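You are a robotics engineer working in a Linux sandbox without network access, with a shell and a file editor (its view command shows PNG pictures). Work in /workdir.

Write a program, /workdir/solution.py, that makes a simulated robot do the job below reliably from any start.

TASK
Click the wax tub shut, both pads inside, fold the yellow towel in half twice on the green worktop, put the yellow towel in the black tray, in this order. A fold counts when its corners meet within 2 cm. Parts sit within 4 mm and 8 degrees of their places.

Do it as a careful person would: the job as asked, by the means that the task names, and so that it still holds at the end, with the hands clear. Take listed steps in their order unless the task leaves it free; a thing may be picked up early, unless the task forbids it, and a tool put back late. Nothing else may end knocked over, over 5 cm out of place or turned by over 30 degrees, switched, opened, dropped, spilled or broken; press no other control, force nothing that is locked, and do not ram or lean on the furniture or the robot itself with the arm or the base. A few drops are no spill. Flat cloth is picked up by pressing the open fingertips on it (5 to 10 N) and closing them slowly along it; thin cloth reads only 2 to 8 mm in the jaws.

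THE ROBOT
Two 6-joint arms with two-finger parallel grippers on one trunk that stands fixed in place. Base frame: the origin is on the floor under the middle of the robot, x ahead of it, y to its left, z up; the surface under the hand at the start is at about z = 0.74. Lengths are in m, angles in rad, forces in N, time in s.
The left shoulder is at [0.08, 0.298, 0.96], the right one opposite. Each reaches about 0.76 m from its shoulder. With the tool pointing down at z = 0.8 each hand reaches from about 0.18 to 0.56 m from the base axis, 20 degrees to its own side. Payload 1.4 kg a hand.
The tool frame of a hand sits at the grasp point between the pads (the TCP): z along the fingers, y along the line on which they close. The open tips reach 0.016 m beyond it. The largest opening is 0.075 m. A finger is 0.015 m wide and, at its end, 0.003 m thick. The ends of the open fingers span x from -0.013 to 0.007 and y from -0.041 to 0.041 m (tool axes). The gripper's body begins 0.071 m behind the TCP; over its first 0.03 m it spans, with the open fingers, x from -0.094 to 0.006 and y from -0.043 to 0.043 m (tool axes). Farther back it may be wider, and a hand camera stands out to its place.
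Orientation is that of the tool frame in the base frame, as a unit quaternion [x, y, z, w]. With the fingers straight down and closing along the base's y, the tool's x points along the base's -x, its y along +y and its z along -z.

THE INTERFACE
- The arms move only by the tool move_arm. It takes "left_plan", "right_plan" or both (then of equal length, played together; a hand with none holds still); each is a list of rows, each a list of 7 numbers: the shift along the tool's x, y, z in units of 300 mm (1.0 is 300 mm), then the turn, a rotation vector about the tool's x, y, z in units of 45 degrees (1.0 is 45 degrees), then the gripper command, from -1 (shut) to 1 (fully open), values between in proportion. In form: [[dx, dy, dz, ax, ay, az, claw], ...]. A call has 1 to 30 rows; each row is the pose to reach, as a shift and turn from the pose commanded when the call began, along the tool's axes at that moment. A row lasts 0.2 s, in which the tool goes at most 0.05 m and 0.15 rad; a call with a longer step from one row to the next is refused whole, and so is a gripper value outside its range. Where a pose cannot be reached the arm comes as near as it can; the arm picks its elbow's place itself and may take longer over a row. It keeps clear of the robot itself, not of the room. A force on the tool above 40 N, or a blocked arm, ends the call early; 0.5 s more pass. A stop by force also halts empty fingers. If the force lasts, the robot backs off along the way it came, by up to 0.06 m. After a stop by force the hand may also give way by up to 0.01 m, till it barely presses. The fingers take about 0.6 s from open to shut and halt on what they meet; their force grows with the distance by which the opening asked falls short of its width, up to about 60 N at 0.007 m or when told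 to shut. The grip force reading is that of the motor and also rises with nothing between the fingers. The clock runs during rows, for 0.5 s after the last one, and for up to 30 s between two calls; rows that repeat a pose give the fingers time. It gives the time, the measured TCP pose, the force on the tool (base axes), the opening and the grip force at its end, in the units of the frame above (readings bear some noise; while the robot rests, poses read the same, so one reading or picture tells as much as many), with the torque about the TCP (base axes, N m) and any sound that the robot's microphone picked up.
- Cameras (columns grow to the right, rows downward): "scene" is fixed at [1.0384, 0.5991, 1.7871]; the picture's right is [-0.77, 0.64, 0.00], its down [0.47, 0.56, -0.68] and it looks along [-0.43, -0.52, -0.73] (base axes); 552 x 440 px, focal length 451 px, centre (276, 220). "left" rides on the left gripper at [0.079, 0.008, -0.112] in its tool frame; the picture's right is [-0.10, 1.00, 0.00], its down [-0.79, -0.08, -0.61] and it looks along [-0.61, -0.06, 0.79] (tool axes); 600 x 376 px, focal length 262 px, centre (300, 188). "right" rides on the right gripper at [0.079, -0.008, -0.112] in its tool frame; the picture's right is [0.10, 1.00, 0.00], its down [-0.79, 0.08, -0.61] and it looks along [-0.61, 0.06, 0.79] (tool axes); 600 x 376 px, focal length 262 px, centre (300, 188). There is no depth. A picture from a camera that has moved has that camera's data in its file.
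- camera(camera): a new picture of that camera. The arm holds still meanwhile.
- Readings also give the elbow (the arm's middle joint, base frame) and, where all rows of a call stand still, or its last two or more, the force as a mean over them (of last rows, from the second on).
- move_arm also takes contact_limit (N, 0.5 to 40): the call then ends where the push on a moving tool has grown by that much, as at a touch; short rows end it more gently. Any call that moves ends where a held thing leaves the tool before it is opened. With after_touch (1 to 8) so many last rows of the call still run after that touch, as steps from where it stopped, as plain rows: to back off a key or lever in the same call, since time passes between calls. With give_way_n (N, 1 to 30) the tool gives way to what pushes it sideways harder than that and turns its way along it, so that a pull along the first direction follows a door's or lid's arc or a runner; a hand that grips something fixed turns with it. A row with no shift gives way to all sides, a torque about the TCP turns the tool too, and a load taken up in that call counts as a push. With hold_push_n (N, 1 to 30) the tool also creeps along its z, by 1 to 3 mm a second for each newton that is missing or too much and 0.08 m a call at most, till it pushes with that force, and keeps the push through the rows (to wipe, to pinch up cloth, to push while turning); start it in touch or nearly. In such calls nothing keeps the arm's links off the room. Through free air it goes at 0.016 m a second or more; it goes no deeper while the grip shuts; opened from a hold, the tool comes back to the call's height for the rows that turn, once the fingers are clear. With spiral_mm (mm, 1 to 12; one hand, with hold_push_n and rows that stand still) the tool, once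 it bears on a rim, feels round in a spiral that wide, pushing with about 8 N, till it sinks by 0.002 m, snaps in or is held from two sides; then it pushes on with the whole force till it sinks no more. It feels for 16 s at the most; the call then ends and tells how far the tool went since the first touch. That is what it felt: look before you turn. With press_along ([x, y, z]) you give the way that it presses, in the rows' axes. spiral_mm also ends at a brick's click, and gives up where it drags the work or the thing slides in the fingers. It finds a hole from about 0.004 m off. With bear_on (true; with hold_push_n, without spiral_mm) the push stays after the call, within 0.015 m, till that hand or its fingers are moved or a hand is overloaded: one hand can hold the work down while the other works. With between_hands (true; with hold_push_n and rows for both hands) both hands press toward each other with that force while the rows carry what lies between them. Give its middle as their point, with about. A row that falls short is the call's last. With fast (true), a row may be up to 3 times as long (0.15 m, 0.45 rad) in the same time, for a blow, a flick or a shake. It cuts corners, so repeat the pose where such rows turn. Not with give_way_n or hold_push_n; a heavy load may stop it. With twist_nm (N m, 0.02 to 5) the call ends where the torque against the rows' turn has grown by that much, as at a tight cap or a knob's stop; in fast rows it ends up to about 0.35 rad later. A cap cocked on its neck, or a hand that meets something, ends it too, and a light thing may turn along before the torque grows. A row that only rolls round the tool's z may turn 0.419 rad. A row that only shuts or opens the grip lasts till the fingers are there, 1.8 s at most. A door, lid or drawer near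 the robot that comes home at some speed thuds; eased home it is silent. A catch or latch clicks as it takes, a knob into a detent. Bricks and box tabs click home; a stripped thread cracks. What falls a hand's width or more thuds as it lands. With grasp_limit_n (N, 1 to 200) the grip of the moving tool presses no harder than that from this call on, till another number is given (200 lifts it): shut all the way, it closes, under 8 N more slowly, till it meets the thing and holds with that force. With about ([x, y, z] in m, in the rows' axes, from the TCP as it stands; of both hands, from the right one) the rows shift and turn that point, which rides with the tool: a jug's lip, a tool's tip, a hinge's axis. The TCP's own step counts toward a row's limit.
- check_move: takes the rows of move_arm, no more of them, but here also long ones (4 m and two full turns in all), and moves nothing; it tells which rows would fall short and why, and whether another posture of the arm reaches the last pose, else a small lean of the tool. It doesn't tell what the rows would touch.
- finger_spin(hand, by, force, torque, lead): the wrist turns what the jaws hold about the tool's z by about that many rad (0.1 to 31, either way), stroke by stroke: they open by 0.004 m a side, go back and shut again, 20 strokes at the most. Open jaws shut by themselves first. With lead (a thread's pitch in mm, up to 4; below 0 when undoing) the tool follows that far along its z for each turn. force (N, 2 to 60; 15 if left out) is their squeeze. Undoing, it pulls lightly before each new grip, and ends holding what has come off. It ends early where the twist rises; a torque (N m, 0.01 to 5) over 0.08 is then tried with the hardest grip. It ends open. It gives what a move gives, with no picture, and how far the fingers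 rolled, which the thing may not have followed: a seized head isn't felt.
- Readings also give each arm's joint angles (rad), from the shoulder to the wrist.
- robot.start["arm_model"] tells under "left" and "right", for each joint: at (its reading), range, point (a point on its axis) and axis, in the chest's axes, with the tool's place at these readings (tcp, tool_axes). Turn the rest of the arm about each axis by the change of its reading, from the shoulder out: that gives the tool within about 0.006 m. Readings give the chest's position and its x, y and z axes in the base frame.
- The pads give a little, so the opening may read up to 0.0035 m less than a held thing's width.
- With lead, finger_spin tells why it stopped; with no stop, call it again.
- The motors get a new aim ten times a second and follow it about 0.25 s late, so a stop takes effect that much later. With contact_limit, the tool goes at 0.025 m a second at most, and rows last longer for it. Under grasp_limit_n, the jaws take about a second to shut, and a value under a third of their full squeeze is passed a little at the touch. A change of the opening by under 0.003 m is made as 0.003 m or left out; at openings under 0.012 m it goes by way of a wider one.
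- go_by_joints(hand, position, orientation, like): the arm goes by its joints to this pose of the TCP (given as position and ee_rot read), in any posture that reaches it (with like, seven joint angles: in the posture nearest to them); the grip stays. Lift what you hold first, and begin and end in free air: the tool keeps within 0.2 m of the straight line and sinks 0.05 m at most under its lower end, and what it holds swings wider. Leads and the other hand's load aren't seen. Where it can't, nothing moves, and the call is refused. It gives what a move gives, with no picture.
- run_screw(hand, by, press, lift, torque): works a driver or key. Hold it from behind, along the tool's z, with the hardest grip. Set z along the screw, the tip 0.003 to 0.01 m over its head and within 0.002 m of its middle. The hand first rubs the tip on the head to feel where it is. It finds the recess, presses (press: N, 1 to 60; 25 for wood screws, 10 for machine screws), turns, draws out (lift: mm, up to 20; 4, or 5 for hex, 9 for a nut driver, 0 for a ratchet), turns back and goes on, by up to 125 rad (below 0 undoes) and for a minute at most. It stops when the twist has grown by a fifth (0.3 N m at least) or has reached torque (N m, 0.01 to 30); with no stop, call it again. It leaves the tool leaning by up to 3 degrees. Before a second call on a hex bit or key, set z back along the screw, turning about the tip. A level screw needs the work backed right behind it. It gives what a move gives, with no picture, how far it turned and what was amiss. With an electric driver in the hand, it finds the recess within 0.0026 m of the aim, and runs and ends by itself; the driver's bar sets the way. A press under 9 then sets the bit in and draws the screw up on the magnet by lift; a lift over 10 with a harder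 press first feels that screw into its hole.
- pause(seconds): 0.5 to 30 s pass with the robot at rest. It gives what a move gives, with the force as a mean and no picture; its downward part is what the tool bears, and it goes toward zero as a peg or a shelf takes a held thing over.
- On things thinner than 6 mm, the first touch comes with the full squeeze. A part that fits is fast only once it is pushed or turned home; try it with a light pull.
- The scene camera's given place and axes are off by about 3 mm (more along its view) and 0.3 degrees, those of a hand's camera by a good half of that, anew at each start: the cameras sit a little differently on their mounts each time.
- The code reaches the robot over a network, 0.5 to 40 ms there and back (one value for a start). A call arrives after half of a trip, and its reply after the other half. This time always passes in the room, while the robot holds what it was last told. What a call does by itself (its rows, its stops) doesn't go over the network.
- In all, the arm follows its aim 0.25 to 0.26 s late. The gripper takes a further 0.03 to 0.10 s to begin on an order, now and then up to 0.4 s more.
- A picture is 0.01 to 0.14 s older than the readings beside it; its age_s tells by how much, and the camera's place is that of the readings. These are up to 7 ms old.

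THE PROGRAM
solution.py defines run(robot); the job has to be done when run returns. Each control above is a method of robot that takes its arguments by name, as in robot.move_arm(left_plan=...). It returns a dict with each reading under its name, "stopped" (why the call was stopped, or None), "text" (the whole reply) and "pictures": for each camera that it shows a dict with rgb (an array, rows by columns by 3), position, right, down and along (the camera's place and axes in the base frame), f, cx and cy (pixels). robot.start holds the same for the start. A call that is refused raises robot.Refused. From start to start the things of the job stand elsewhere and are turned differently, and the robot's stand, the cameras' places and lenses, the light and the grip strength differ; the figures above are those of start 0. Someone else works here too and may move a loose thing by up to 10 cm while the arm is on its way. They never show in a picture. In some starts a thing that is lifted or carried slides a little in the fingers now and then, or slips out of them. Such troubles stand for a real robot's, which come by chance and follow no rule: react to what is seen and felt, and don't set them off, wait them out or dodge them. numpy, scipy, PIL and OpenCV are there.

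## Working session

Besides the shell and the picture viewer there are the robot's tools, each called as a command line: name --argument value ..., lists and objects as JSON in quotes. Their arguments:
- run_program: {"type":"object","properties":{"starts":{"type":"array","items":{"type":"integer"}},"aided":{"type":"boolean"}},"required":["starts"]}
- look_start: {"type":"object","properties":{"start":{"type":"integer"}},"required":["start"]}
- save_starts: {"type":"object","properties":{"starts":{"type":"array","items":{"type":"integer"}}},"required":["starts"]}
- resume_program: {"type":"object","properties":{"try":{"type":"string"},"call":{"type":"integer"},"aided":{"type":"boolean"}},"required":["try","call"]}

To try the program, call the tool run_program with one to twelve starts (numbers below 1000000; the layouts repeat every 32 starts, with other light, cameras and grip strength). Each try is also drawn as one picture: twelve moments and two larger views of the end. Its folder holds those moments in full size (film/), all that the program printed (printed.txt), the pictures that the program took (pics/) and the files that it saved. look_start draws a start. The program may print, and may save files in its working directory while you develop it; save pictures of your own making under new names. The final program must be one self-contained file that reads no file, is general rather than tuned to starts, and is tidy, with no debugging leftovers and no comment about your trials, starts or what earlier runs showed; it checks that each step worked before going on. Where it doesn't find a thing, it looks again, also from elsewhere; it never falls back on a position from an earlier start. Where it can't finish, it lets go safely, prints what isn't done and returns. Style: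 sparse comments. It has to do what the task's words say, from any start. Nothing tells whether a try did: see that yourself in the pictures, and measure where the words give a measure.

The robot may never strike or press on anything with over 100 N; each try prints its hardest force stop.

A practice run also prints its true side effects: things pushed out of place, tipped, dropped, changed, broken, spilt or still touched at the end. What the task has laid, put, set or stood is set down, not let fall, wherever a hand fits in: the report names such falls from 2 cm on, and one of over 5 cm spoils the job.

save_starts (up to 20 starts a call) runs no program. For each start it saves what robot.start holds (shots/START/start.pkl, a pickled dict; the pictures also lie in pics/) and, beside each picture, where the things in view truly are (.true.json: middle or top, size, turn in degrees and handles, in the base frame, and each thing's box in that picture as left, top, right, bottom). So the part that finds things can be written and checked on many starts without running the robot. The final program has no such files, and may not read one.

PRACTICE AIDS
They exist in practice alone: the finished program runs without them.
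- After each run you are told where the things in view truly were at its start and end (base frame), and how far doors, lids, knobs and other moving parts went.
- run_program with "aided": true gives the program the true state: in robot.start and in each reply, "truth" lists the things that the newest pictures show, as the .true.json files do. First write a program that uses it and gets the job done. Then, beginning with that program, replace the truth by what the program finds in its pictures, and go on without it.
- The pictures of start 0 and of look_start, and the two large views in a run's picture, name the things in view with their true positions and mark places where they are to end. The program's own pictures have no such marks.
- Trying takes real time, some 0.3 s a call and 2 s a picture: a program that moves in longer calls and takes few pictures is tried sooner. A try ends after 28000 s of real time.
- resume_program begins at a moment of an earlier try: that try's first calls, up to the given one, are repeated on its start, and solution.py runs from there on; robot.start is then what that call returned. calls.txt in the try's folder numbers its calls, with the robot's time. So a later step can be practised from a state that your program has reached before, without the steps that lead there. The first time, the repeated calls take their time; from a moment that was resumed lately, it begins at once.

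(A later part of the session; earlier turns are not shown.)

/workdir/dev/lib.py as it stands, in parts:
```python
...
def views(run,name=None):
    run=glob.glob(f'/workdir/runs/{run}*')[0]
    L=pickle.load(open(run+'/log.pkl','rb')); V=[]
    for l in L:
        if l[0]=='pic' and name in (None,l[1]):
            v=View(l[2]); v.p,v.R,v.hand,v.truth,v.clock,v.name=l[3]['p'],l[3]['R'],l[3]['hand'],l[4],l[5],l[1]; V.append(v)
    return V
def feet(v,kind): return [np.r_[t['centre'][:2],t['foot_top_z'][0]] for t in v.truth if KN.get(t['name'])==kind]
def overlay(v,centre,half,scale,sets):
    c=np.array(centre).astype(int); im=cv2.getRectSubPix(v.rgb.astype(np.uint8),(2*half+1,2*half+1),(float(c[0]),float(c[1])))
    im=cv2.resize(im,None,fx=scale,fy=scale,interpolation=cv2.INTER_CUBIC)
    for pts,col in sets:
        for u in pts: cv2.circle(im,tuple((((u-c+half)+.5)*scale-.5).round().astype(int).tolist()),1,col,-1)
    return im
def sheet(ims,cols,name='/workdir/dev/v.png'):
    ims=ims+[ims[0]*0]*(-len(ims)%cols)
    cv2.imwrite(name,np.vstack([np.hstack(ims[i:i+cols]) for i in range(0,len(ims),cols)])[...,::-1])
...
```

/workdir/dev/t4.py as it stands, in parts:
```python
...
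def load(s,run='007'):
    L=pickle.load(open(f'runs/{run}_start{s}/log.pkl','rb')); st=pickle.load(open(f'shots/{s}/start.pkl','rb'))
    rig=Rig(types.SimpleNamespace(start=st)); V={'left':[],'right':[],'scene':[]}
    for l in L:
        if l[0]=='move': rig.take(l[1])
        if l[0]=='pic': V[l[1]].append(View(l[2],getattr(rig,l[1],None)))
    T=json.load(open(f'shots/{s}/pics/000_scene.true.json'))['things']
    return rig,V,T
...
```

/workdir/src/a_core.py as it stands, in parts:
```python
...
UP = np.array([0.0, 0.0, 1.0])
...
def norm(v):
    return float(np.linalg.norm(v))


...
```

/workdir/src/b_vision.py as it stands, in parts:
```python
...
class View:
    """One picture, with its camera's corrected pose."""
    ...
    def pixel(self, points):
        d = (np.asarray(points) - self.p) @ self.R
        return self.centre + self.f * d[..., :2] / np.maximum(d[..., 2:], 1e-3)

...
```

```bash
cd /workdir && cat src/c_tub.py dev/dbg.py dev/e7.py dev/lib.py
```

```text
def hand_points(opening):
    """A rough shell of the fingers, the gripper's body and the camera, from the fingertips in tool axes."""
    points = [(x, side * (opening / 2 + y), -0.076 * t)
              for t in np.linspace(0, 1, 8) for side in (-1, 1)
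              for x, y in ((0.008 - 0.016 * t, 0.0), (-0.012 - 0.06 * t, 0.0), (-0.03 * t, 0.004 + 0.036 * t))]
    points += [(x, y, -0.087) for x in (-0.096, -0.06, -0.03, 0.004) for y in (-0.06, -0.03, 0, 0.03, 0.06)]
    points += [(0.077 + x, y, -0.128 + z) for x in (-0.02, 0.02) for y in (-0.025, 0, 0.025) for z in (-0.02, 0.02)]
    return np.array(points)


def clearance(p, R, opening, things):
    """The least distance between the hand and round things, given as (kind, foot)."""
    points = p + hand_points(opening) @ R.T
    least = 1.0
    for kind, foot in things:
        radius, _, top = SHAPES[kind][0]
        across = np.linalg.norm(points[:, :2] - foot[:2], axis=1) - radius - 0.002
        least = min(least, np.maximum(across, points[:, 2] - foot[2] - top - 0.004).min())
    return least


class Tub:
    """The left hand puts the pads into the tub and presses the lid on."""

    def __init__(self, rig, things):
        self.rig, self.arm = rig, rig.left
        self.things = things
        self.tilt = 0.0

    def others(self, foot):
        return [(kind, other) for kind, other in self.things if norm(other[:2] - foot[:2]) > 0.02]

    def known(self, kind):
        return [foot for name, foot in self.things if name == kind]

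    def note(self, view):
        """Updates the list of things by a view; what it should show but doesn't is struck off."""
        for kind in SHAPES:
            feet = find_round(view, kind)
            green = view.mask("green")
            kept = []
            for foot in self.known(kind):
                shape = silhouette(view, kind, foot) > 0
                gone = shape.sum() > 30 and green[shape].mean() > 0.6
                if not gone and all(norm(foot - new) > 0.035 for new in feet):
                    kept.append(foot)
            feet = (feet + kept)[:2 if kind == "pad" else 1]
            self.things = [item for item in self.things if item[0] != kind] + [(kind, foot) for foot in feet]

    def posture(self, p, tilts, opening):
        """The least tilted, clearest orientation in which the hand reaches p and the air above it."""
        best, bearing = (-9, None, None), self.arm.bearing(p)
        for turn in np.radians([0, 20, -20, 40, -40, 60, -60, 80, -80, 100, -100]):
            for tilt in tilts:
                R = facing(bearing + turn, tilt)
                score = min(clearance(p, R, opening, self.others(p)), 0.015) - 0.002 * abs(turn) - 0.02 * tilt
                if score < best[0]:
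                    continue
                if self.arm.reaches(p, R) and self.arm.reaches(at(p, max(CARRY, p[2] + 0.03)), R):
                    best = (score, R, tilt)
        if best[1] is None:
            raise Trouble("a thing lies out of reach")
        return best[1:]

    def travel(self, p, R, **options):
        arm = self.arm
        high = max(CARRY, p[2])
        path = [(at(arm.p, high), arm.R)] if arm.p[2] < high - 0.015 else []
        return self.rig.move({arm: path + [(at(p, high), R)] + ([(p, R)] if p[2] < high else [])}, **options)

    def search(self, kind):
        """Looks for a thing from the scene camera and from several places above the worktop."""
        for x, y in ((None, None), (0.3, 0.3), (0.4, 0.15), (0.38, 0.45), (0.22, 0.4), (0.45, 0.3)):
            if x:
                self.travel(np.array([x, y, 0.95]), facing(self.arm.bearing((x, y))))
                self.note(self.rig.look(self.arm))
            self.note(self.rig.look())
            if self.known(kind):
                return
        raise Trouble(f"the {kind} can't be found")

    def nearest(self, kind, p):
        if not self.known(kind):
            self.search(kind)
        return min(self.known(kind), key=lambda foot: norm(foot[:2] - p[:2]))

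    def hover(self, kind, foot, height, tilts, **options):
        """Goes above a thing, following it if it was moved. Returns its foot, and the hand's orientation."""
        for _ in range(6):
            R, self.tilt = self.posture(foot + UP * height, tilts, OPEN if kind != "tub" else 0.05)
            self.travel(at(foot, CARRY + (0.01 if kind == "tub" else 0)), R, **options)
            view = self.rig.look(self.arm)
            self.note(view)
            now, share = fit_round(view, kind, foot, height=0.004, reach=14)
            if share > 0.3 and norm(now[:2] - foot[:2]) < 0.012:
                return now, R
            self.note(self.rig.look())
            foot = self.nearest(kind, foot)
        raise Trouble(f"the {kind} isn't where it was seen")

    def held(self, kind, view):
        """Where the held thing's foot lies in the base frame, or None."""
        frame = self.arm.R @ self.carried[1]
        guess = self.arm.p + self.arm.R @ self.carried[0]
        foot, share = fit_round(view, kind, guess, frame, height=0.004, reach=12, aloft=True)
        debug('held', kind, mm(foot), round(share, 2), mm(self.arm.R.T @ (foot - self.arm.p)), true_foot(self.rig, kind, foot))
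        if share < 0.25 or abs(self.arm.width - 2 * SHAPES[kind][0][0]) > 0.006:
            return None
        self.carried = (self.arm.R.T @ (foot - self.arm.p), self.carried[1])
        return foot

    def pick(self, kind, foot, tilts):
        """Feels for the worktop round a thing, rises a little and takes it. Returns whether it is held."""
        rig, arm = self.rig, self.arm
        foot, R = self.hover(kind, foot, 0.0, tilts, opening=OPEN)
        # A tilted finger's lowest corner lies ahead of the thing's middle.
        lowest = UP * 0.006 * np.sin(self.tilt)
        rig.move({arm: [(foot + UP * 0.03 + lowest, R)]})
        now, share = fit_round(rig.look(arm), kind, foot, height=0.004, reach=12)
        debug('pick', kind, mm(foot), mm(now), round(share, 2), true_foot(rig, kind, now), 'tilt', self.tilt)
        if share < 0.3 or norm(now[:2] - foot[:2]) > 0.012:
            return False
        rig.settle({arm: now + UP * 0.024 + lowest}, across=0.0015, height=0.005, tries=3)
        rig.move({arm: [(now - UP * 0.007 + lowest, R)]}, step=0.008)
        floor = arm.p[2]
        show(rig, 'floor')
        if floor > now[2] + lowest[2] + 0.008:
            return False
        rig.move({arm: [(at(now, floor + GRIP_HEIGHT[kind] - 0.001), R)]}, step=0.004)
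        show(rig, 'rise')
        rig.settle({arm: at(now, floor + GRIP_HEIGHT[kind])}, across=0.002)
        show(rig, 'settled')
        self.carried = (arm.R.T @ (at(now, floor - lowest[2]) - arm.p), arm.R.T)
        rig.grip([arm], 0.0, grasp_limit_n=SQUEEZE[kind])
        show(rig, 'gripped')
        self.things = self.others(now)
        rig.move({arm: [(arm.p + UP * 0.025, R)]}, step=0.012)
        return self.held(kind, rig.look(arm)) is not None

    def let_go(self, opening):
        self.rig.grip([self.arm], opening)
        self.rig.move({self.arm: [(at(self.arm.p, max(CARRY, self.arm.p[2] + 0.03)), self.arm.R)]}, step=0.015)

    def align(self, kind):
        """Brings the held thing just above the tub's mouth. Returns the tub's foot, or None if it was lost."""
        rig, arm = self.rig, self.arm
        tub, R = self.hover("tub", self.nearest("tub", arm.p), RIM, [self.tilt])
        above = 0.012
        for _ in range(8):
            view = rig.look(arm)
            foot = self.held(kind, view)
            tub, share = fit_round(view, "tub", tub, height=0.004, reach=8)
            if foot is None:
                return None
            if share < 0.2:
                tub, R = self.hover("tub", self.nearest("tub", tub), RIM, [self.tilt])
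                above = 0.012
                continue
            error = tub + UP * (RIM + above) - foot
            debug('align', mm(tub), round(share, 2), true_foot(rig, 'tub', tub), 'error', mm(error))
            if above < 0.01 and norm(error[:2]) < 0.0008 and abs(error[2]) < 0.003:
                break
            if abs(error[2]) > 0.004:
                goal = arm.p + error
                rig.move({arm: [(goal, R)]}, step=0.01)
            else:
                goal = arm.p + error + UP * (0.004 - above)
                if above > 0.01:
                    rig.move({arm: [(goal, R)]}, step=0.004)
                rig.settle({arm: goal}, across=0.0006, height=0.002, tries=3)
                above = 0.004
        return tub

    def insert_pad(self):
        rig, arm = self.rig, self.arm
        for _ in range(3):
            tub = self.align("pad")
            if tub is None:
                return False
            rig.move({arm: [(at(arm.p, tub[2] + RIM - 0.002 + 0.006 * np.sin(self.tilt)), arm.R)]}, step=0.004)
            depth = tub[2] + RIM - self.held("pad", rig.look(arm))[2]
            show(rig, 'in %s' % mm(depth))
            if depth > 0.003:
                self.let_go(0.056)
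                return True
            rig.move({arm: [(arm.p + UP * 0.012, arm.R)]}, step=0.006)
        return False


import pickle, time
np.set_printoptions(precision=4, suppress=True, linewidth=200)
LOG = []
RIG = []
def mm(v): return np.round(np.asarray(v) * 1000, 1)
def debug(*a): print('%6.1f' % (RIG[0].reply['clock'] if RIG else 0), *a)
_take, _look, _play = Rig.take, Rig.look, Rig.play
def take(self, reply):
    RIG[:] = [self]
    _take(self, reply)
    self.truth = reply.get('truth')
    LOG.append(('move', {k: v for k, v in reply.items() if k != 'pictures'}))
    if reply['stopped']: debug('STOP', reply['stopped'])
    extra = [l for l in reply['text'].split('\n') if not l.startswith(('left_', 'right_', 'clock', 'chest', 'left joints', 'right joints', 'stopped'))]
    if extra: debug('TEXT', extra)
def play(self, plans, **o):
    q0 = {a.name: a.motor for a in plans}
    r = _play(self, plans, **o)
    LOG.append(('play', {a.name: dict(q0=q0[a.name], cmd=np.array([x[0] for x in p]), q=a.motor, force=a.force) for a, p in plans.items()}, r))
    return r
def look(self, arm=None):
    name = arm.name if arm else 'scene'
    r = self.robot.camera(camera=name)
    self.truth = r.get('truth')
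    v = View(r['pictures'][name], arm, self.scene_fix)
    LOG.append(('pic', name, r['pictures'][name], dict(p=v.p, R=v.R, hand=arm and (arm.p, arm.R, arm.width), fix=[(a.offsets, a.shift) for a in self.arms], scene_fix=self.scene_fix), r.get('truth'), self.reply['clock']))
    return v
Rig.take, Rig.look, Rig.play = take, look, play
def truth(rig, name):
    return [t for t in getattr(rig, 'truth', None) or [] if t['name'] == name]
def true_foot(rig, kind, near):
    T = truth(rig, {'pad': 'wax pad', 'tub': 'wax tub', 'lid': 'tub lid'}[kind])
    if not T: return ''
    t = min(T, key=lambda t: norm(np.array(t['centre']) - near))
    return 'TRUE %s tilt %s' % (mm([*t['centre'][:2], t['foot_top_z'][0]]), t['tilt'])
def show(rig, tag='', arms=None):
    s = tag
    for a in arms or rig.arms[:1]:
        s += ' | %s tip %s F %s w %.1f g %.0f' % (a.name[0], mm(a.p), a.force.round(1), a.width * 1000, rig.reply[a.name + '_grip_force'])
    debug(s)
def tw(rig, tag=''):
    t = truth(rig, 'yellow towel')
    if t:
        C = np.array(t[0]['own_corners']); debug('   TOWEL', tag, (C * 1000).round().astype(int).tolist(), t[0]['top_z'], t[0]['lies_open']); return C
def save():
    pickle.dump(LOG, open('log.pkl', 'wb'))
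def run(robot):
    rig = Rig(robot)
    try:
        views = survey(rig); tw(rig)
        tub = Tub(rig, [])
        for v in views:
            if v.arm is not rig.right: tub.note(v)
        debug(tub.things)
        rig.move({rig.right: [(np.array([0.3, -0.3, 0.9]), facing(0))]})
        tilts = np.radians(np.arange(0, 46, 5))
        for k in range(2):
            least = tub.posture(tub.nearest('tub', rig.left.p) + UP * RIM, tilts, 0.05)[1]
            if tub.pick('pad', tub.nearest('pad', rig.left.p), tilts[tilts >= least]):
                debug('inserted', tub.insert_pad()); rig.look(rig.left); debug(truth(rig, 'wax pad'))
        if tub.pick('lid', tub.nearest('lid', rig.left.p), tilts[tilts >= least]):
            t = tub.align('lid'); a = rig.left
            rig.move({a: [(a.p - UP * 0.018, a.R)]}, step=0.004); show(rig, 'down'); tub.held('lid', rig.look(a))
            for f in (8, 14, 20, 26):
                rig.play({a: [(rig.bearing_on(a, -f * UP), 0.0)] * 2}); show(rig, 'press %d' % f); debug(true_foot(rig, 'lid', t), true_foot(rig, 'tub', t))
                if 'click' in rig.heard: break
            tub.held('lid', rig.look(a))
            rig.play({a: [(a.motor, 0.0)] * 2})
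            tub.let_go(OPEN); rig.look(a); rig.look()
    finally:
        save()
import pickle,sys,json,time,types,glob
exec(open('/workdir/src/a_core.py').read()); exec(open('/workdir/src/b_vision.py').read())
np.set_printoptions(precision=1,suppress=True,linewidth=220)
KN={'wax tub':'tub','wax pad':'pad','tub lid':'lid'}
def mm(v): return np.round(np.asarray(v)*1000,1)
def views(run,name=None):
    run=glob.glob(f'/workdir/runs/{run}*')[0]
    L=pickle.load(open(run+'/log.pkl','rb')); V=[]
    for l in L:
        if l[0]=='pic' and name in (None,l[1]):
            v=View(l[2]); v.p,v.R,v.hand,v.truth,v.clock,v.name=l[3]['p'],l[3]['R'],l[3]['hand'],l[4],l[5],l[1]; V.append(v)
    return V
def feet(v,kind): return [np.r_[t['centre'][:2],t['foot_top_z'][0]] for t in v.truth if KN.get(t['name'])==kind]
def overlay(v,centre,half,scale,sets):
    c=np.array(centre).astype(int); im=cv2.getRectSubPix(v.rgb.astype(np.uint8),(2*half+1,2*half+1),(float(c[0]),float(c[1])))
    im=cv2.resize(im,None,fx=scale,fy=scale,interpolation=cv2.INTER_CUBIC)
    for pts,col in sets:
        for u in pts: cv2.circle(im,tuple((((u-c+half)+.5)*scale-.5).round().astype(int).tolist()),1,col,-1)
    return im
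def sheet(ims,cols,name='/workdir/dev/v.png'):
    ims=ims+[ims[0]*0]*(-len(ims)%cols)
    cv2.imwrite(name,np.vstack([np.hstack(ims[i:i+cols]) for i in range(0,len(ims),cols)])[...,::-1])
def rings(v,kind,foot,frame=np.eye(3)):
    ring=np.array([way(a) for a in np.linspace(0,2*np.pi,60)])
    return v.pixel(foot+np.vstack([ring*r+UP*z for r,lo,hi in SHAPES[kind] for z in (lo,hi)])@frame.T)
```

```bash
cd /workdir && cat dev/c0.py dev/e4.py dev/e8.py dev/e9.py; ls runs; cat shots/0/pics/*scene*.true.json | head -120
```

```text
def survey(rig):
    scene = rig.look(); C = towel_corners(scene); b = scene.towel_border(); mid = C.mean(0)
    views = {a: [] for a in rig.arms}
    for k, (dx, z, tilt) in enumerate(((-0.12, 0.98, -0.15), (-0.16, 0.93, 0.0))):
        goals = {}
        for a, side in ((rig.left, 1), (rig.right, -1)):
            p = at(mid + [dx, side * 0.17, 0], z); R = facing(-side * 0.35, tilt)
            while not a.reaches(p, R): p = p + 0.02 * unit(at(a.base - p, 0))
            goals[a] = [(p, R)]
        rig.move(goals, step=0.04, hold=2, opening=0.0)
        for a in rig.arms: views[a].append(rig.look(a))
    for a in rig.arms:
        ok = calibrate(a, views[a], b[0], b[2]); print(a.name, ok, np.degrees(rotvec(a.skew)), mm(a.shift))
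    return C

def tool_at(tip, R): return (tip - R @ TIP, R)

def press(rig, arms, force, opening=None, rows=3):
    return rig.play({a: [(rig.bearing_on(a, -force * UP), a.opening if opening is None else opening)] * rows for a in arms})

def shots(rig, tag, scene=True):
    show(rig, tag)
    for a in rig.arms: rig.look(a)
    if scene: rig.look()
    return tw(rig)
PAR = {'left': dict(w=0.04, outer=-0.006, side=0.015, f=7), 'right': dict(w=0.04, outer=0.006, side=0.015, f=7)}
def run(robot):
    rig = Rig(robot); L, Rr = rig.arms
    C = survey(rig)
    left = unit(at(C[0] + C[3] - C[1] - C[2], 0)); ahead = np.cross(left, UP); yaw = heading(ahead)
    S = {L: 1, Rr: -1}; cor = {L: C[0] - L.shift, Rr: C[1] - Rr.shift}
    R = {a: facing(yaw - S[a] * np.pi / 2) for a in S}
    def spot(a):
        P = PAR[a.name]; return cor[a] + ahead * (P['outer'] + P['w'] / 2) - left * S[a] * P['side']
    for z in (0.06, 0.02):
        rig.move({a: [tool_at(at(spot(a), TABLE + z), R[a])] for a in S}, opening=0.04); show(rig, 'move')
        rig.settle({a: a.goal for a in S}); show(rig, 'settled')
        for a in S:
            f = find_corner(rig.look(a).towel_border(), cor[a], [-ahead, left * S[a]]); print(a.name, mm(cor[a]), f)
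            if f: cor[a] = f[0]
    rig.move({a: [tool_at(at(spot(a), TABLE + 0.01), R[a])] for a in S}, step=0.01); show(rig, 'move')
    rig.settle({a: a.goal for a in S}); show(rig, 'settled')
    rig.move({a: [tool_at(at(spot(a), TABLE - 0.002), R[a])] for a in S}, step=0.005); show(rig, 'down')
    press(rig, S, 7); shots(rig, 'pressed', False)
    for w in (0.03, 0.02, 0.01, 0.0):
        rig.play({a: [(rig.bearing_on(a, -7 * UP), x) for x in np.linspace(a.opening, w, 4)[1:]] for a in S}); shots(rig, 'closing', False)
    rig.grip(S, 0.0); show(rig, 'shut')
    start = {a: a.tip for a in S}
    def both(dx, z, dy=0.0, tilt=0.0, step=0.02):
        rig.move({a: [tool_at(at(start[a] + ahead * dx + left * S[a] * dy, TABLE + z), facing(yaw - S[a] * np.pi / 2, tilt, yaw))] for a in S}, step=step)
    both(0, 0.05); shots(rig, 'lift')
    back = max(0, C[2:, 0].mean() - 0.51)
    both(-back + 0.09, 0.13, 0.005); T = shots(rig, 'drag')
    far = (T[2:].mean(0) - start[L] / 2 - start[Rr] / 2) @ ahead
    both(far - 0.19, 0.165, 0.005); shots(rig, 'over')
    both(far - 0.09, 0.14, 0.005)
    both(far - 0.03, 0.08, 0.005); shots(rig, 'over')
    both(far - 0.015, 0.025, 0.005); shots(rig, 'down')
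    rig.grip(S, 0.03, rows=4); shots(rig, 'open')
    both(far + 0.0, 0.08, 0.01); shots(rig, 'up')
    save()
def run(robot):
    rig = Rig(robot); a = rig.left
    try:
        views = survey(rig); tw(rig)
        tub = Tub(rig, [])
        for v in views:
            if v.arm is not rig.right: tub.note(v)
        rig.move({rig.right: [(np.array([0.3, -0.3, 0.9]), facing(0))]})
        tilts = np.radians(np.arange(0, 46, 5))
        for kind in ('tub', 'pad', 'lid'):
            foot, R = tub.hover(kind, tub.nearest(kind, a.p), RIM if kind == 'tub' else 0, tilts, opening=OPEN)
            rig.move({a: [(at(foot, TABLE + 0.15), R)]}); rig.look(a)
            for z in ((0.12, 0.1, 0.08) if kind == 'tub' else (0.1, 0.06, 0.035)):
                rig.move({a: [(at(foot, TABLE + z), R)]}, hold=2); v = rig.look(a)
                foot, sh = fit_round(v, kind, foot, height=0.005); debug(kind, z, mm(foot), sh, true_foot(rig, kind, foot))
            if kind != 'tub':
                rig.move({a: [(at(foot, TABLE + 0.012), R)]}, step=0.01); rig.look(a)
                rig.move({a: [(at(foot, TABLE - 0.002), R)]}, step=0.004); rig.look(a); show(rig, 'floor')
                rig.move({a: [(at(foot, TABLE - 0.008), R)]}, step=0.004); rig.look(a); show(rig, 'floor')
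    finally:
        save()
def run(robot):
    rig = Rig(robot); a = rig.left
    def check(p, R):
        q, e = a.ik(p, R, np.array([-a.bearing(p), 0.7, 1.4, 0.8, 1.57, 0.0]))
        p0, R0, _ = a.chain(a.sent); p1, R1, _ = a.chain(q)
        t = time.time()
        r = robot.check_move(left_plan=[np.r_[R0.T @ (p1 - p0) / 0.3, rotvec(R0.T @ R1) / (np.pi / 4), 1].tolist()])
        return e, r
    print(check(np.array([.3, .3, .845]), facing(0)))
    print(check(np.array([.2, .3, .845]), facing(0)))
    for y in (.3, .42, .1, 0):
      for yaw in (0, -.8, -1.57, .8):
        for z in (.745, .845, .92):
            s = ''
            for x in (.12, .15, .18, .21, .24):
                e, r = check(np.array([x, y, z]), facing(yaw)); s += '?' if e > 3e-4 else 'B' if 'body' in r['text'] else 'x' if 'short' in r['text'] else '.'
            print(y, yaw, z, s)
    print(r)
    print(robot.go_by_joints(hand='left', position=rig.reply['left_position'], orientation=rig.reply['left_ee_rot'])['text'])
003_start0
004_start2
004_start23
005_start2
006_start2
007_start2
007_start30
007_start9
008_start2
009_start0
010_start1
010_start14
010_start22
010_start28
010_start5
010_start9
011_start5
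{"time_s": 0.0, "things": [{"name": "wax tub", "centre": [0.521, 0.421, 0.772], "size": [0.059, 0.058, 0.064], "yaw": -122.0, "tilt": 0, "foot_top_z": [0.74, 0.804], "box": [383, 352, 412, 386]}, {"name": "wax pad", "centre": [0.546, 0.19, 0.748], "size": [0.046, 0.046, 0.016], "yaw": -23.0, "tilt": 0, "foot_top_z": [0.74, 0.756], "box": [312, 306, 330, 323]}, {"name": "wax pad", "centre": [0.328, 0.356, 0.748], "size": [0.046, 0.046, 0.016], "yaw": 1.0, "tilt": 0, "foot_top_z": [0.74, 0.756], "box": [415, 302, 433, 319]}, {"name": "tub lid", "centre": [0.442, 0.222, 0.747], "size": [0.06, 0.06, 0.015], "yaw": 128.0, "tilt": 0, "foot_top_z": [0.74, 0.755], "box": [346, 290, 369, 312]}, {"name": "yellow towel", "centre": [0.498, -0.047, 0.744], "corners": [[0.693, -0.206, 0.745], [0.656, 0.147, 0.744], [0.304, 0.104, 0.744], [0.338, -0.238, 0.743]], "top_z": 0.757, "own_corners": [[0.304, 0.104, 0.744], [0.338, -0.238, 0.743], [0.693, -0.206, 0.745], [0.656, 0.147, 0.744]], "lies_open": 0.97, "box": [192, 194, 360, 328]}, {"name": "green worktop", "top": [0.602, -0.05, 0.74], "size": [1.18, 0.67], "yaw": -90.0}, {"name": "black tray", "top": [0.46, -0.4, 0.744], "size": [0.248, 0.248], "yaw": -90.0}]}
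```

View /workdir/start0/pics/000_scene.png

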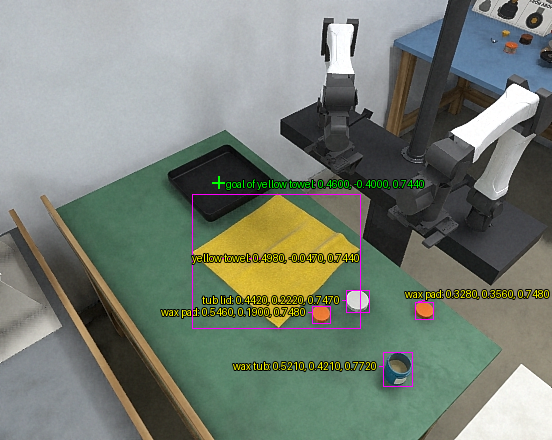

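```bash
cd /workdir && cat dev/sheet.py; ls runs/009_start0/pics | head -60; cat runs/009_start0/printed.txt | cut -c1-220 | tail -50
```

```text
import sys,glob
from PIL import Image, ImageDraw
run,cam,cols,scale=sys.argv[1],sys.argv[2],int(sys.argv[3]),float(sys.argv[4])
fs=sorted(glob.glob(f'/workdir/runs/{run}/pics/*_{cam}.png'),key=lambda f:int(f.split('/')[-1].split('_')[0]))
sel=sys.argv[5] if len(sys.argv)>5 else ':'
fs=eval(f'fs[{sel}]') if ':' in sel else [fs[i] for i in eval('['+sel+']')]
box=eval(sys.argv[6]) if len(sys.argv)>6 else None
ims=[Image.open(f) for f in fs]
if box: ims=[i.crop(box) for i in ims]
w,h=int(ims[0].width*scale),int(ims[0].height*scale)
im=Image.new('RGB',(w*cols,h*((len(ims)+cols-1)//cols)))
for k,(i,f) in enumerate(zip(ims,fs)):
    i=i.resize((w,h),Image.BICUBIC); ImageDraw.Draw(i).text((3,3),f.split('/')[-1],fill=(255,0,255)); im.paste(i,((k%cols)*w,(k//cols)*h))
im.save('/workdir/dev/v.png'); print(len(fs),im.size)
000_left.json
000_left.png
000_right.json
000_right.png
000_scene.json
000_scene.png
002_left.json
002_left.png
003_right.json
003_right.png
005_left.json
005_left.png
006_right.json
006_right.png
009_left.json
009_left.png
010_right.json
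010_right.png
014_left.json
014_left.png
016_left.json
016_left.png
018_left.json
018_left.png
019_scene.json
019_scene.png
021_left.json
021_left.png
023_left.json
023_left.png
028_left.json
028_left.png
030_left.json
030_left.png
041_left.json
041_left.png
044_left.json
044_left.png
045_left.json
045_left.png
047_left.json
047_left.png
051_left.json
051_left.png
054_left.json
054_left.png
056_left.json
056_left.png
062_left.json
062_left.png
066_left.json
066_left.png
067_scene.json
067_scene.png
   8.4 calibrated [np.int64(21), np.int64(14)] [array([-0.2,  0.3,  0.7, -2.6, -2.6, -2. ]), array([ 0.1,  0.4,  0.5,  0.1, -1. ,  1. ])] [[300.8, 105.1], [333.0, -238.1], [687.8, -207.9], [653.5, 146.5]]
   8.4    TOWEL  [[304, 104, 744], [338, -238, 743], [693, -206, 745], [656, 147, 744]] 0.757 0.97
   8.4 [('pad', array([0.3267, 0.3575, 0.74  ])), ('pad', array([0.5418, 0.1895, 0.74  ])), ('lid', array([0.4396, 0.2227, 0.74  ])), ('tub', array([0.5168, 0.4184, 0.74  ]))]
  15.9 pick pad [330.8 358.3 733.9] [330.8 358.3 733.9] 0.0 TRUE [350. 401. 740.] tilt 0 tilt 0.08726646259971647
  20.4 pick pad [360.5 418.6 734.5] [363.4 420.5 735.3] 0.95 TRUE [359. 417. 740.] tilt 0 tilt 0.08726646259971647
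  23.0 floor | l tip [359.  418.7 744.2] F [-0.6 -0.4 13.9] w 74.5 g 0
  27.8 pick lid [440.1 223.6 738. ] [442.8 221.  738.4] 1.0 TRUE [442. 222. 740.] tilt 0 tilt 0.08726646259971647
  31.1 floor | l tip [435.7 223.1 744.1] F [-0.7 -1.3  7.9] w 74.5 g 0
  32.5 rise | l tip [435.9 223.3 743.8] F [ 3.6 -0.6 -0.4] w 74.5 g 0
  34.3 settled | l tip [441.8 221.8 748.9] F [-2.2 -0.1  0.3] w 74.5 g 0
  36.0 gripped | l tip [441.5 221.8 748.9] F [-1.2  0.2 -0.1] w 58.6 g 36
  37.3 held lid [439.1 220.4 761.8] 0.84 [ 0.8 -1.7  9.7] TRUE [440. 220. 763.] tilt 2
  40.5 held lid [517.6 424.4 842.8] 0.85 [ 0.5 -1.5  9.7] TRUE [513. 426. 843.] tilt 2
  40.5 align [523.3 418.4 743. ] 0.47 TRUE [521. 421. 740.] tilt 0 error [  5.7  -6.  -23.8]
  41.9 held lid [521.4 417.1 817.1] 0.84 [ 0.8 -1.6  9.4] TRUE [519. 417. 817.] tilt 1
  41.9 align [522.2 420.3 742.2] 0.42 TRUE [521. 421. 740.] tilt 0 error [0.8 3.2 1.1]
  45.0 held lid [521.9 420.9 809.9] 0.84 [ 1.1 -1.5  9.9] TRUE [519. 421. 810.] tilt 1
  45.0 align [521.7 420.8 745.1] 0.39 TRUE [521. 421. 740.] tilt 0 error [-0.2 -0.2  3.2]
  46.0 held lid [522.5 421.  813.8] 0.85 [ 0.9 -1.6  9.8] TRUE [519. 421. 813.] tilt 1
  46.0 align [522.3 420.7 746.4] 0.42 TRUE [521. 421. 740.] tilt 0 error [-0.1 -0.4  0.6]
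  47.7 down | l tip [519.8 422.  810.1] F [-1.  -0.1  4.3] w 58.6 g 36
  47.7 held lid [520.3 420.1 800.4] 0.84 [ 0.7 -1.9  9.7] TRUE [518. 421. 803.] tilt 1
  48.7 press 8 | l tip [519.  421.  807.9] F [ 0.4  0.5 10.6] w 58.6 g 36
  48.7 TRUE [518. 420. 798.] tilt 6 TRUE [521. 420. 740.] tilt 1
  49.6 press 14 | l tip [517.5 420.7 803.2] F [ 0.4 -0.3 14.4] w 58.6 g 36
  49.6 TRUE [517. 420. 787.] tilt 15 TRUE [521. 421. 740.] tilt 0
  50.5 press 20 | l tip [515.5 420.2 800.6] F [ 1.7  0.7 22.6] w 58.6 g 36
  50.5 TRUE [517. 420. 787.] tilt 15 TRUE [521. 421. 740.] tilt 0
  51.4 press 26 | l tip [514.5 419.6 799.7] F [ 2.8  0.4 28.3] w 58.6 g 36
  51.4 TRUE [517. 420. 787.] tilt 15 TRUE [521. 421. 740.] tilt 0
  51.4 held lid [514.  418.1 796.1] 0.45 [ 1.1 -1.2  3.5] TRUE [517. 420. 787.] tilt 15
```

```bash
cd /workdir && python3 dev/sheet.py 009_start0 left 2 2.2 -7: "(140,100,460,330)"
```

```text
7 (1408, 2024)
```

View /workdir/dev/v.png

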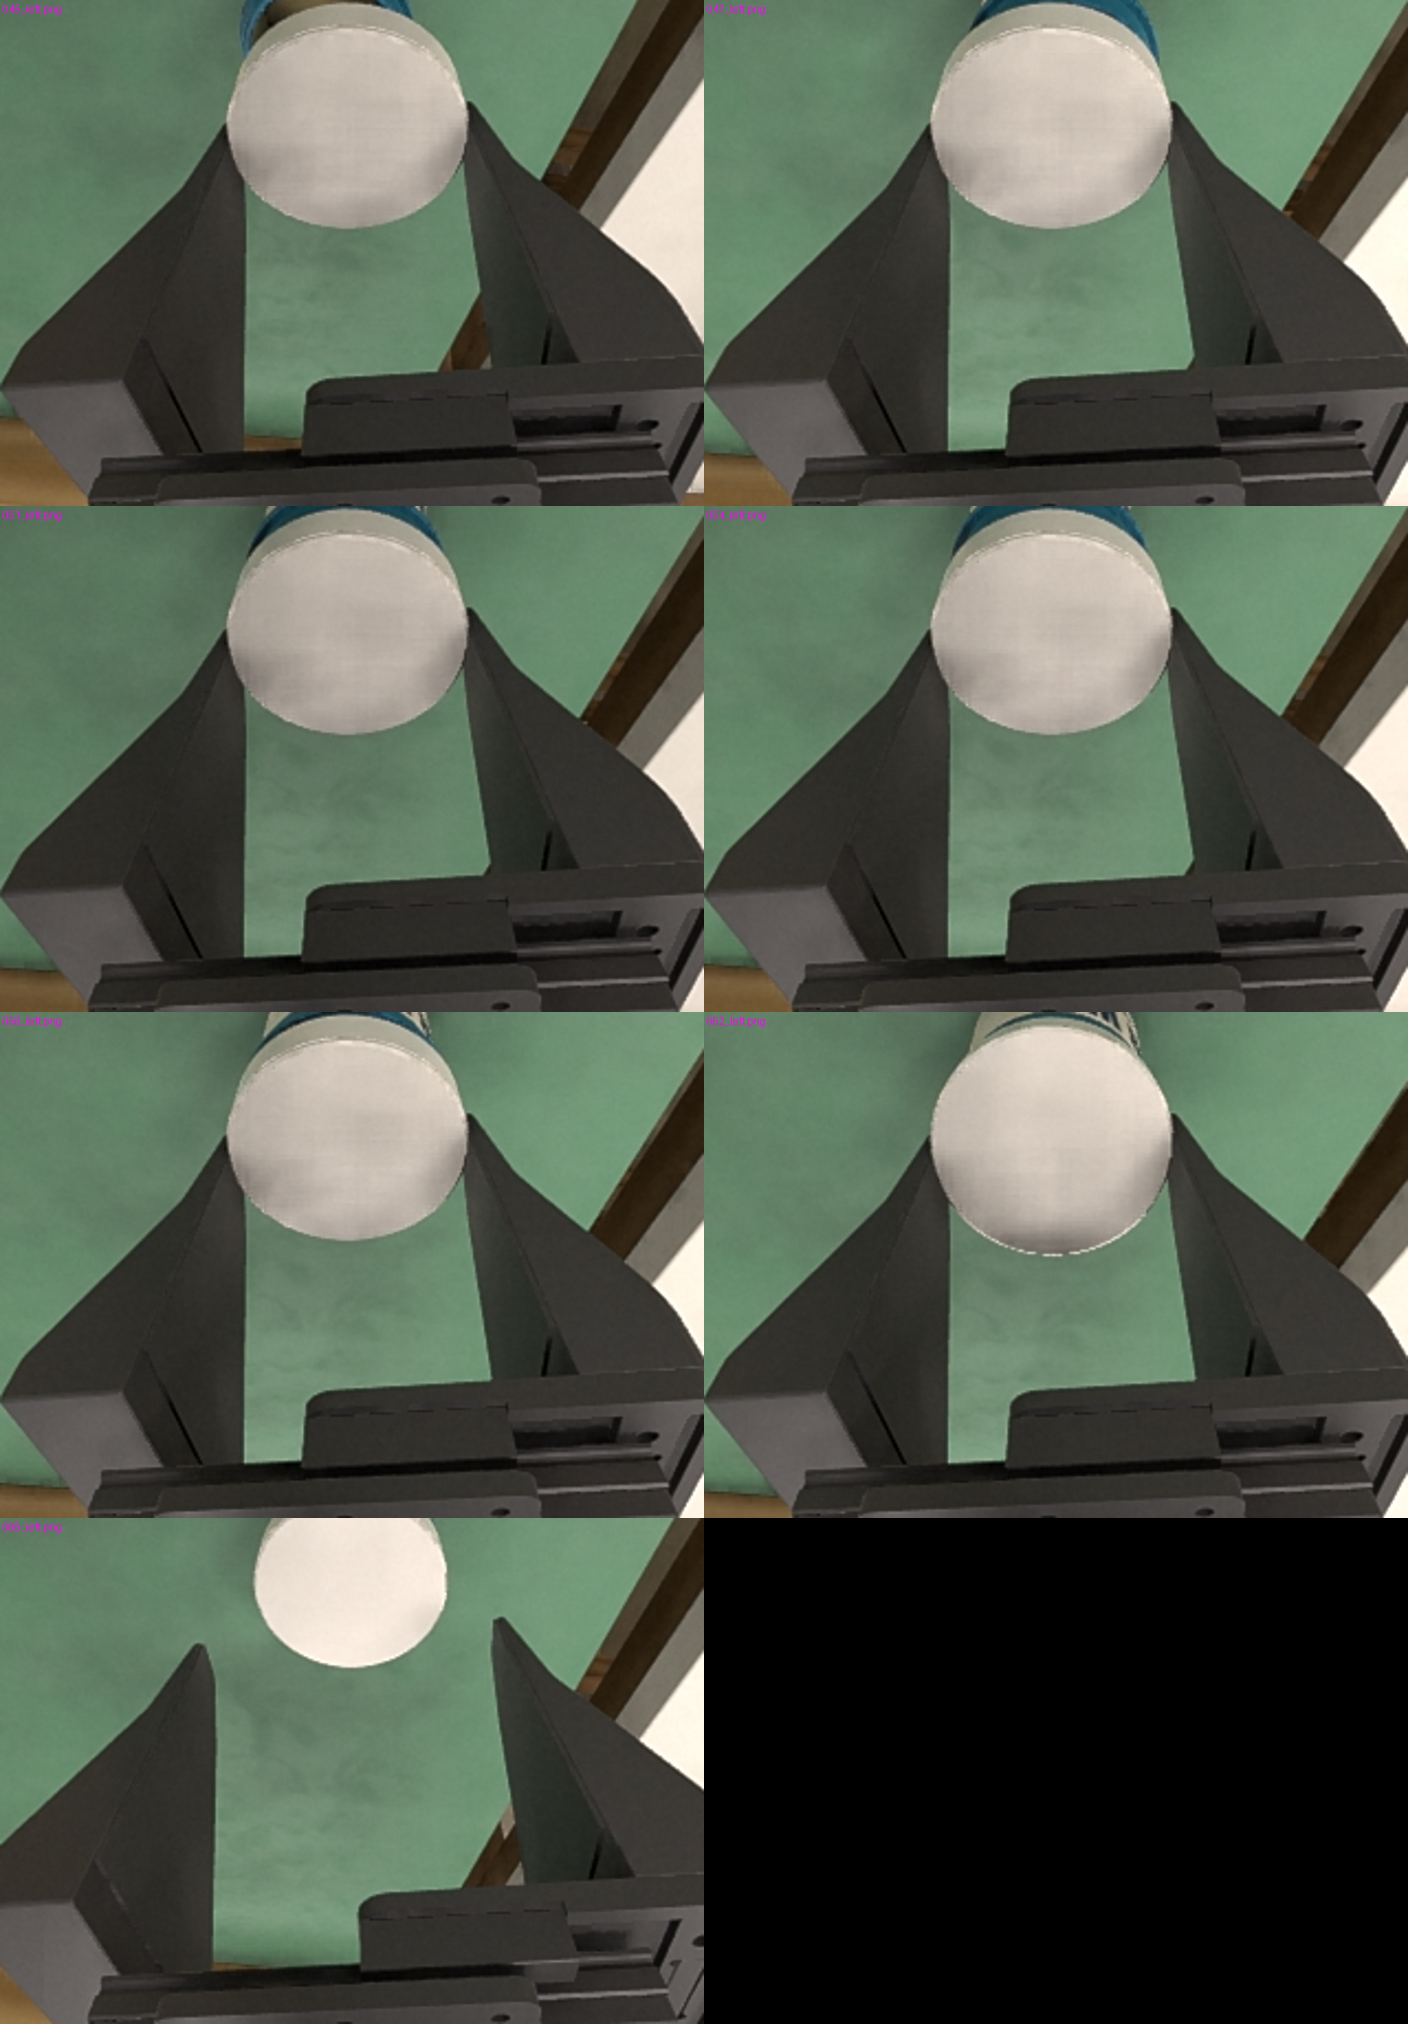

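```bash
cd /workdir && cat > dev/t9.py <<'EOF'
exec(open('/workdir/dev/lib.py').read())
ims=[]
for run in ('010_start1/','010_start14','010_start22','010_start28','010_start9'):
    V=views(run.rstrip('/')+('' if run[-1]!='/' else '/'),'left') if False else None
    import glob
    L=pickle.load(open('/workdir/runs/'+run.rstrip('/')+'/log.pkl','rb'))
    V=[]
    for l in L:
        if l[0]=='pic' and l[1]=='left':
            v=View(l[2]); v.p,v.R,v.hand,v.truth=l[3]['p'],l[3]['R'],l[3]['hand'],l[4]; V.append(v)
    c=[v for v in V if feet(v,'tub') and norm(v.hand[0][:2]-feet(v,'tub')[0][:2])<0.015 and v.hand[0][2]<0.83]
    if c:
        v=c[-1]; f=feet(v,'tub')[0]
        ims.append(overlay(v,v.pixel(f+UP*.05),70,4,[]))
sheet(ims,3)
EOF
python3 dev/t9.py
```

```text
(no output)
```

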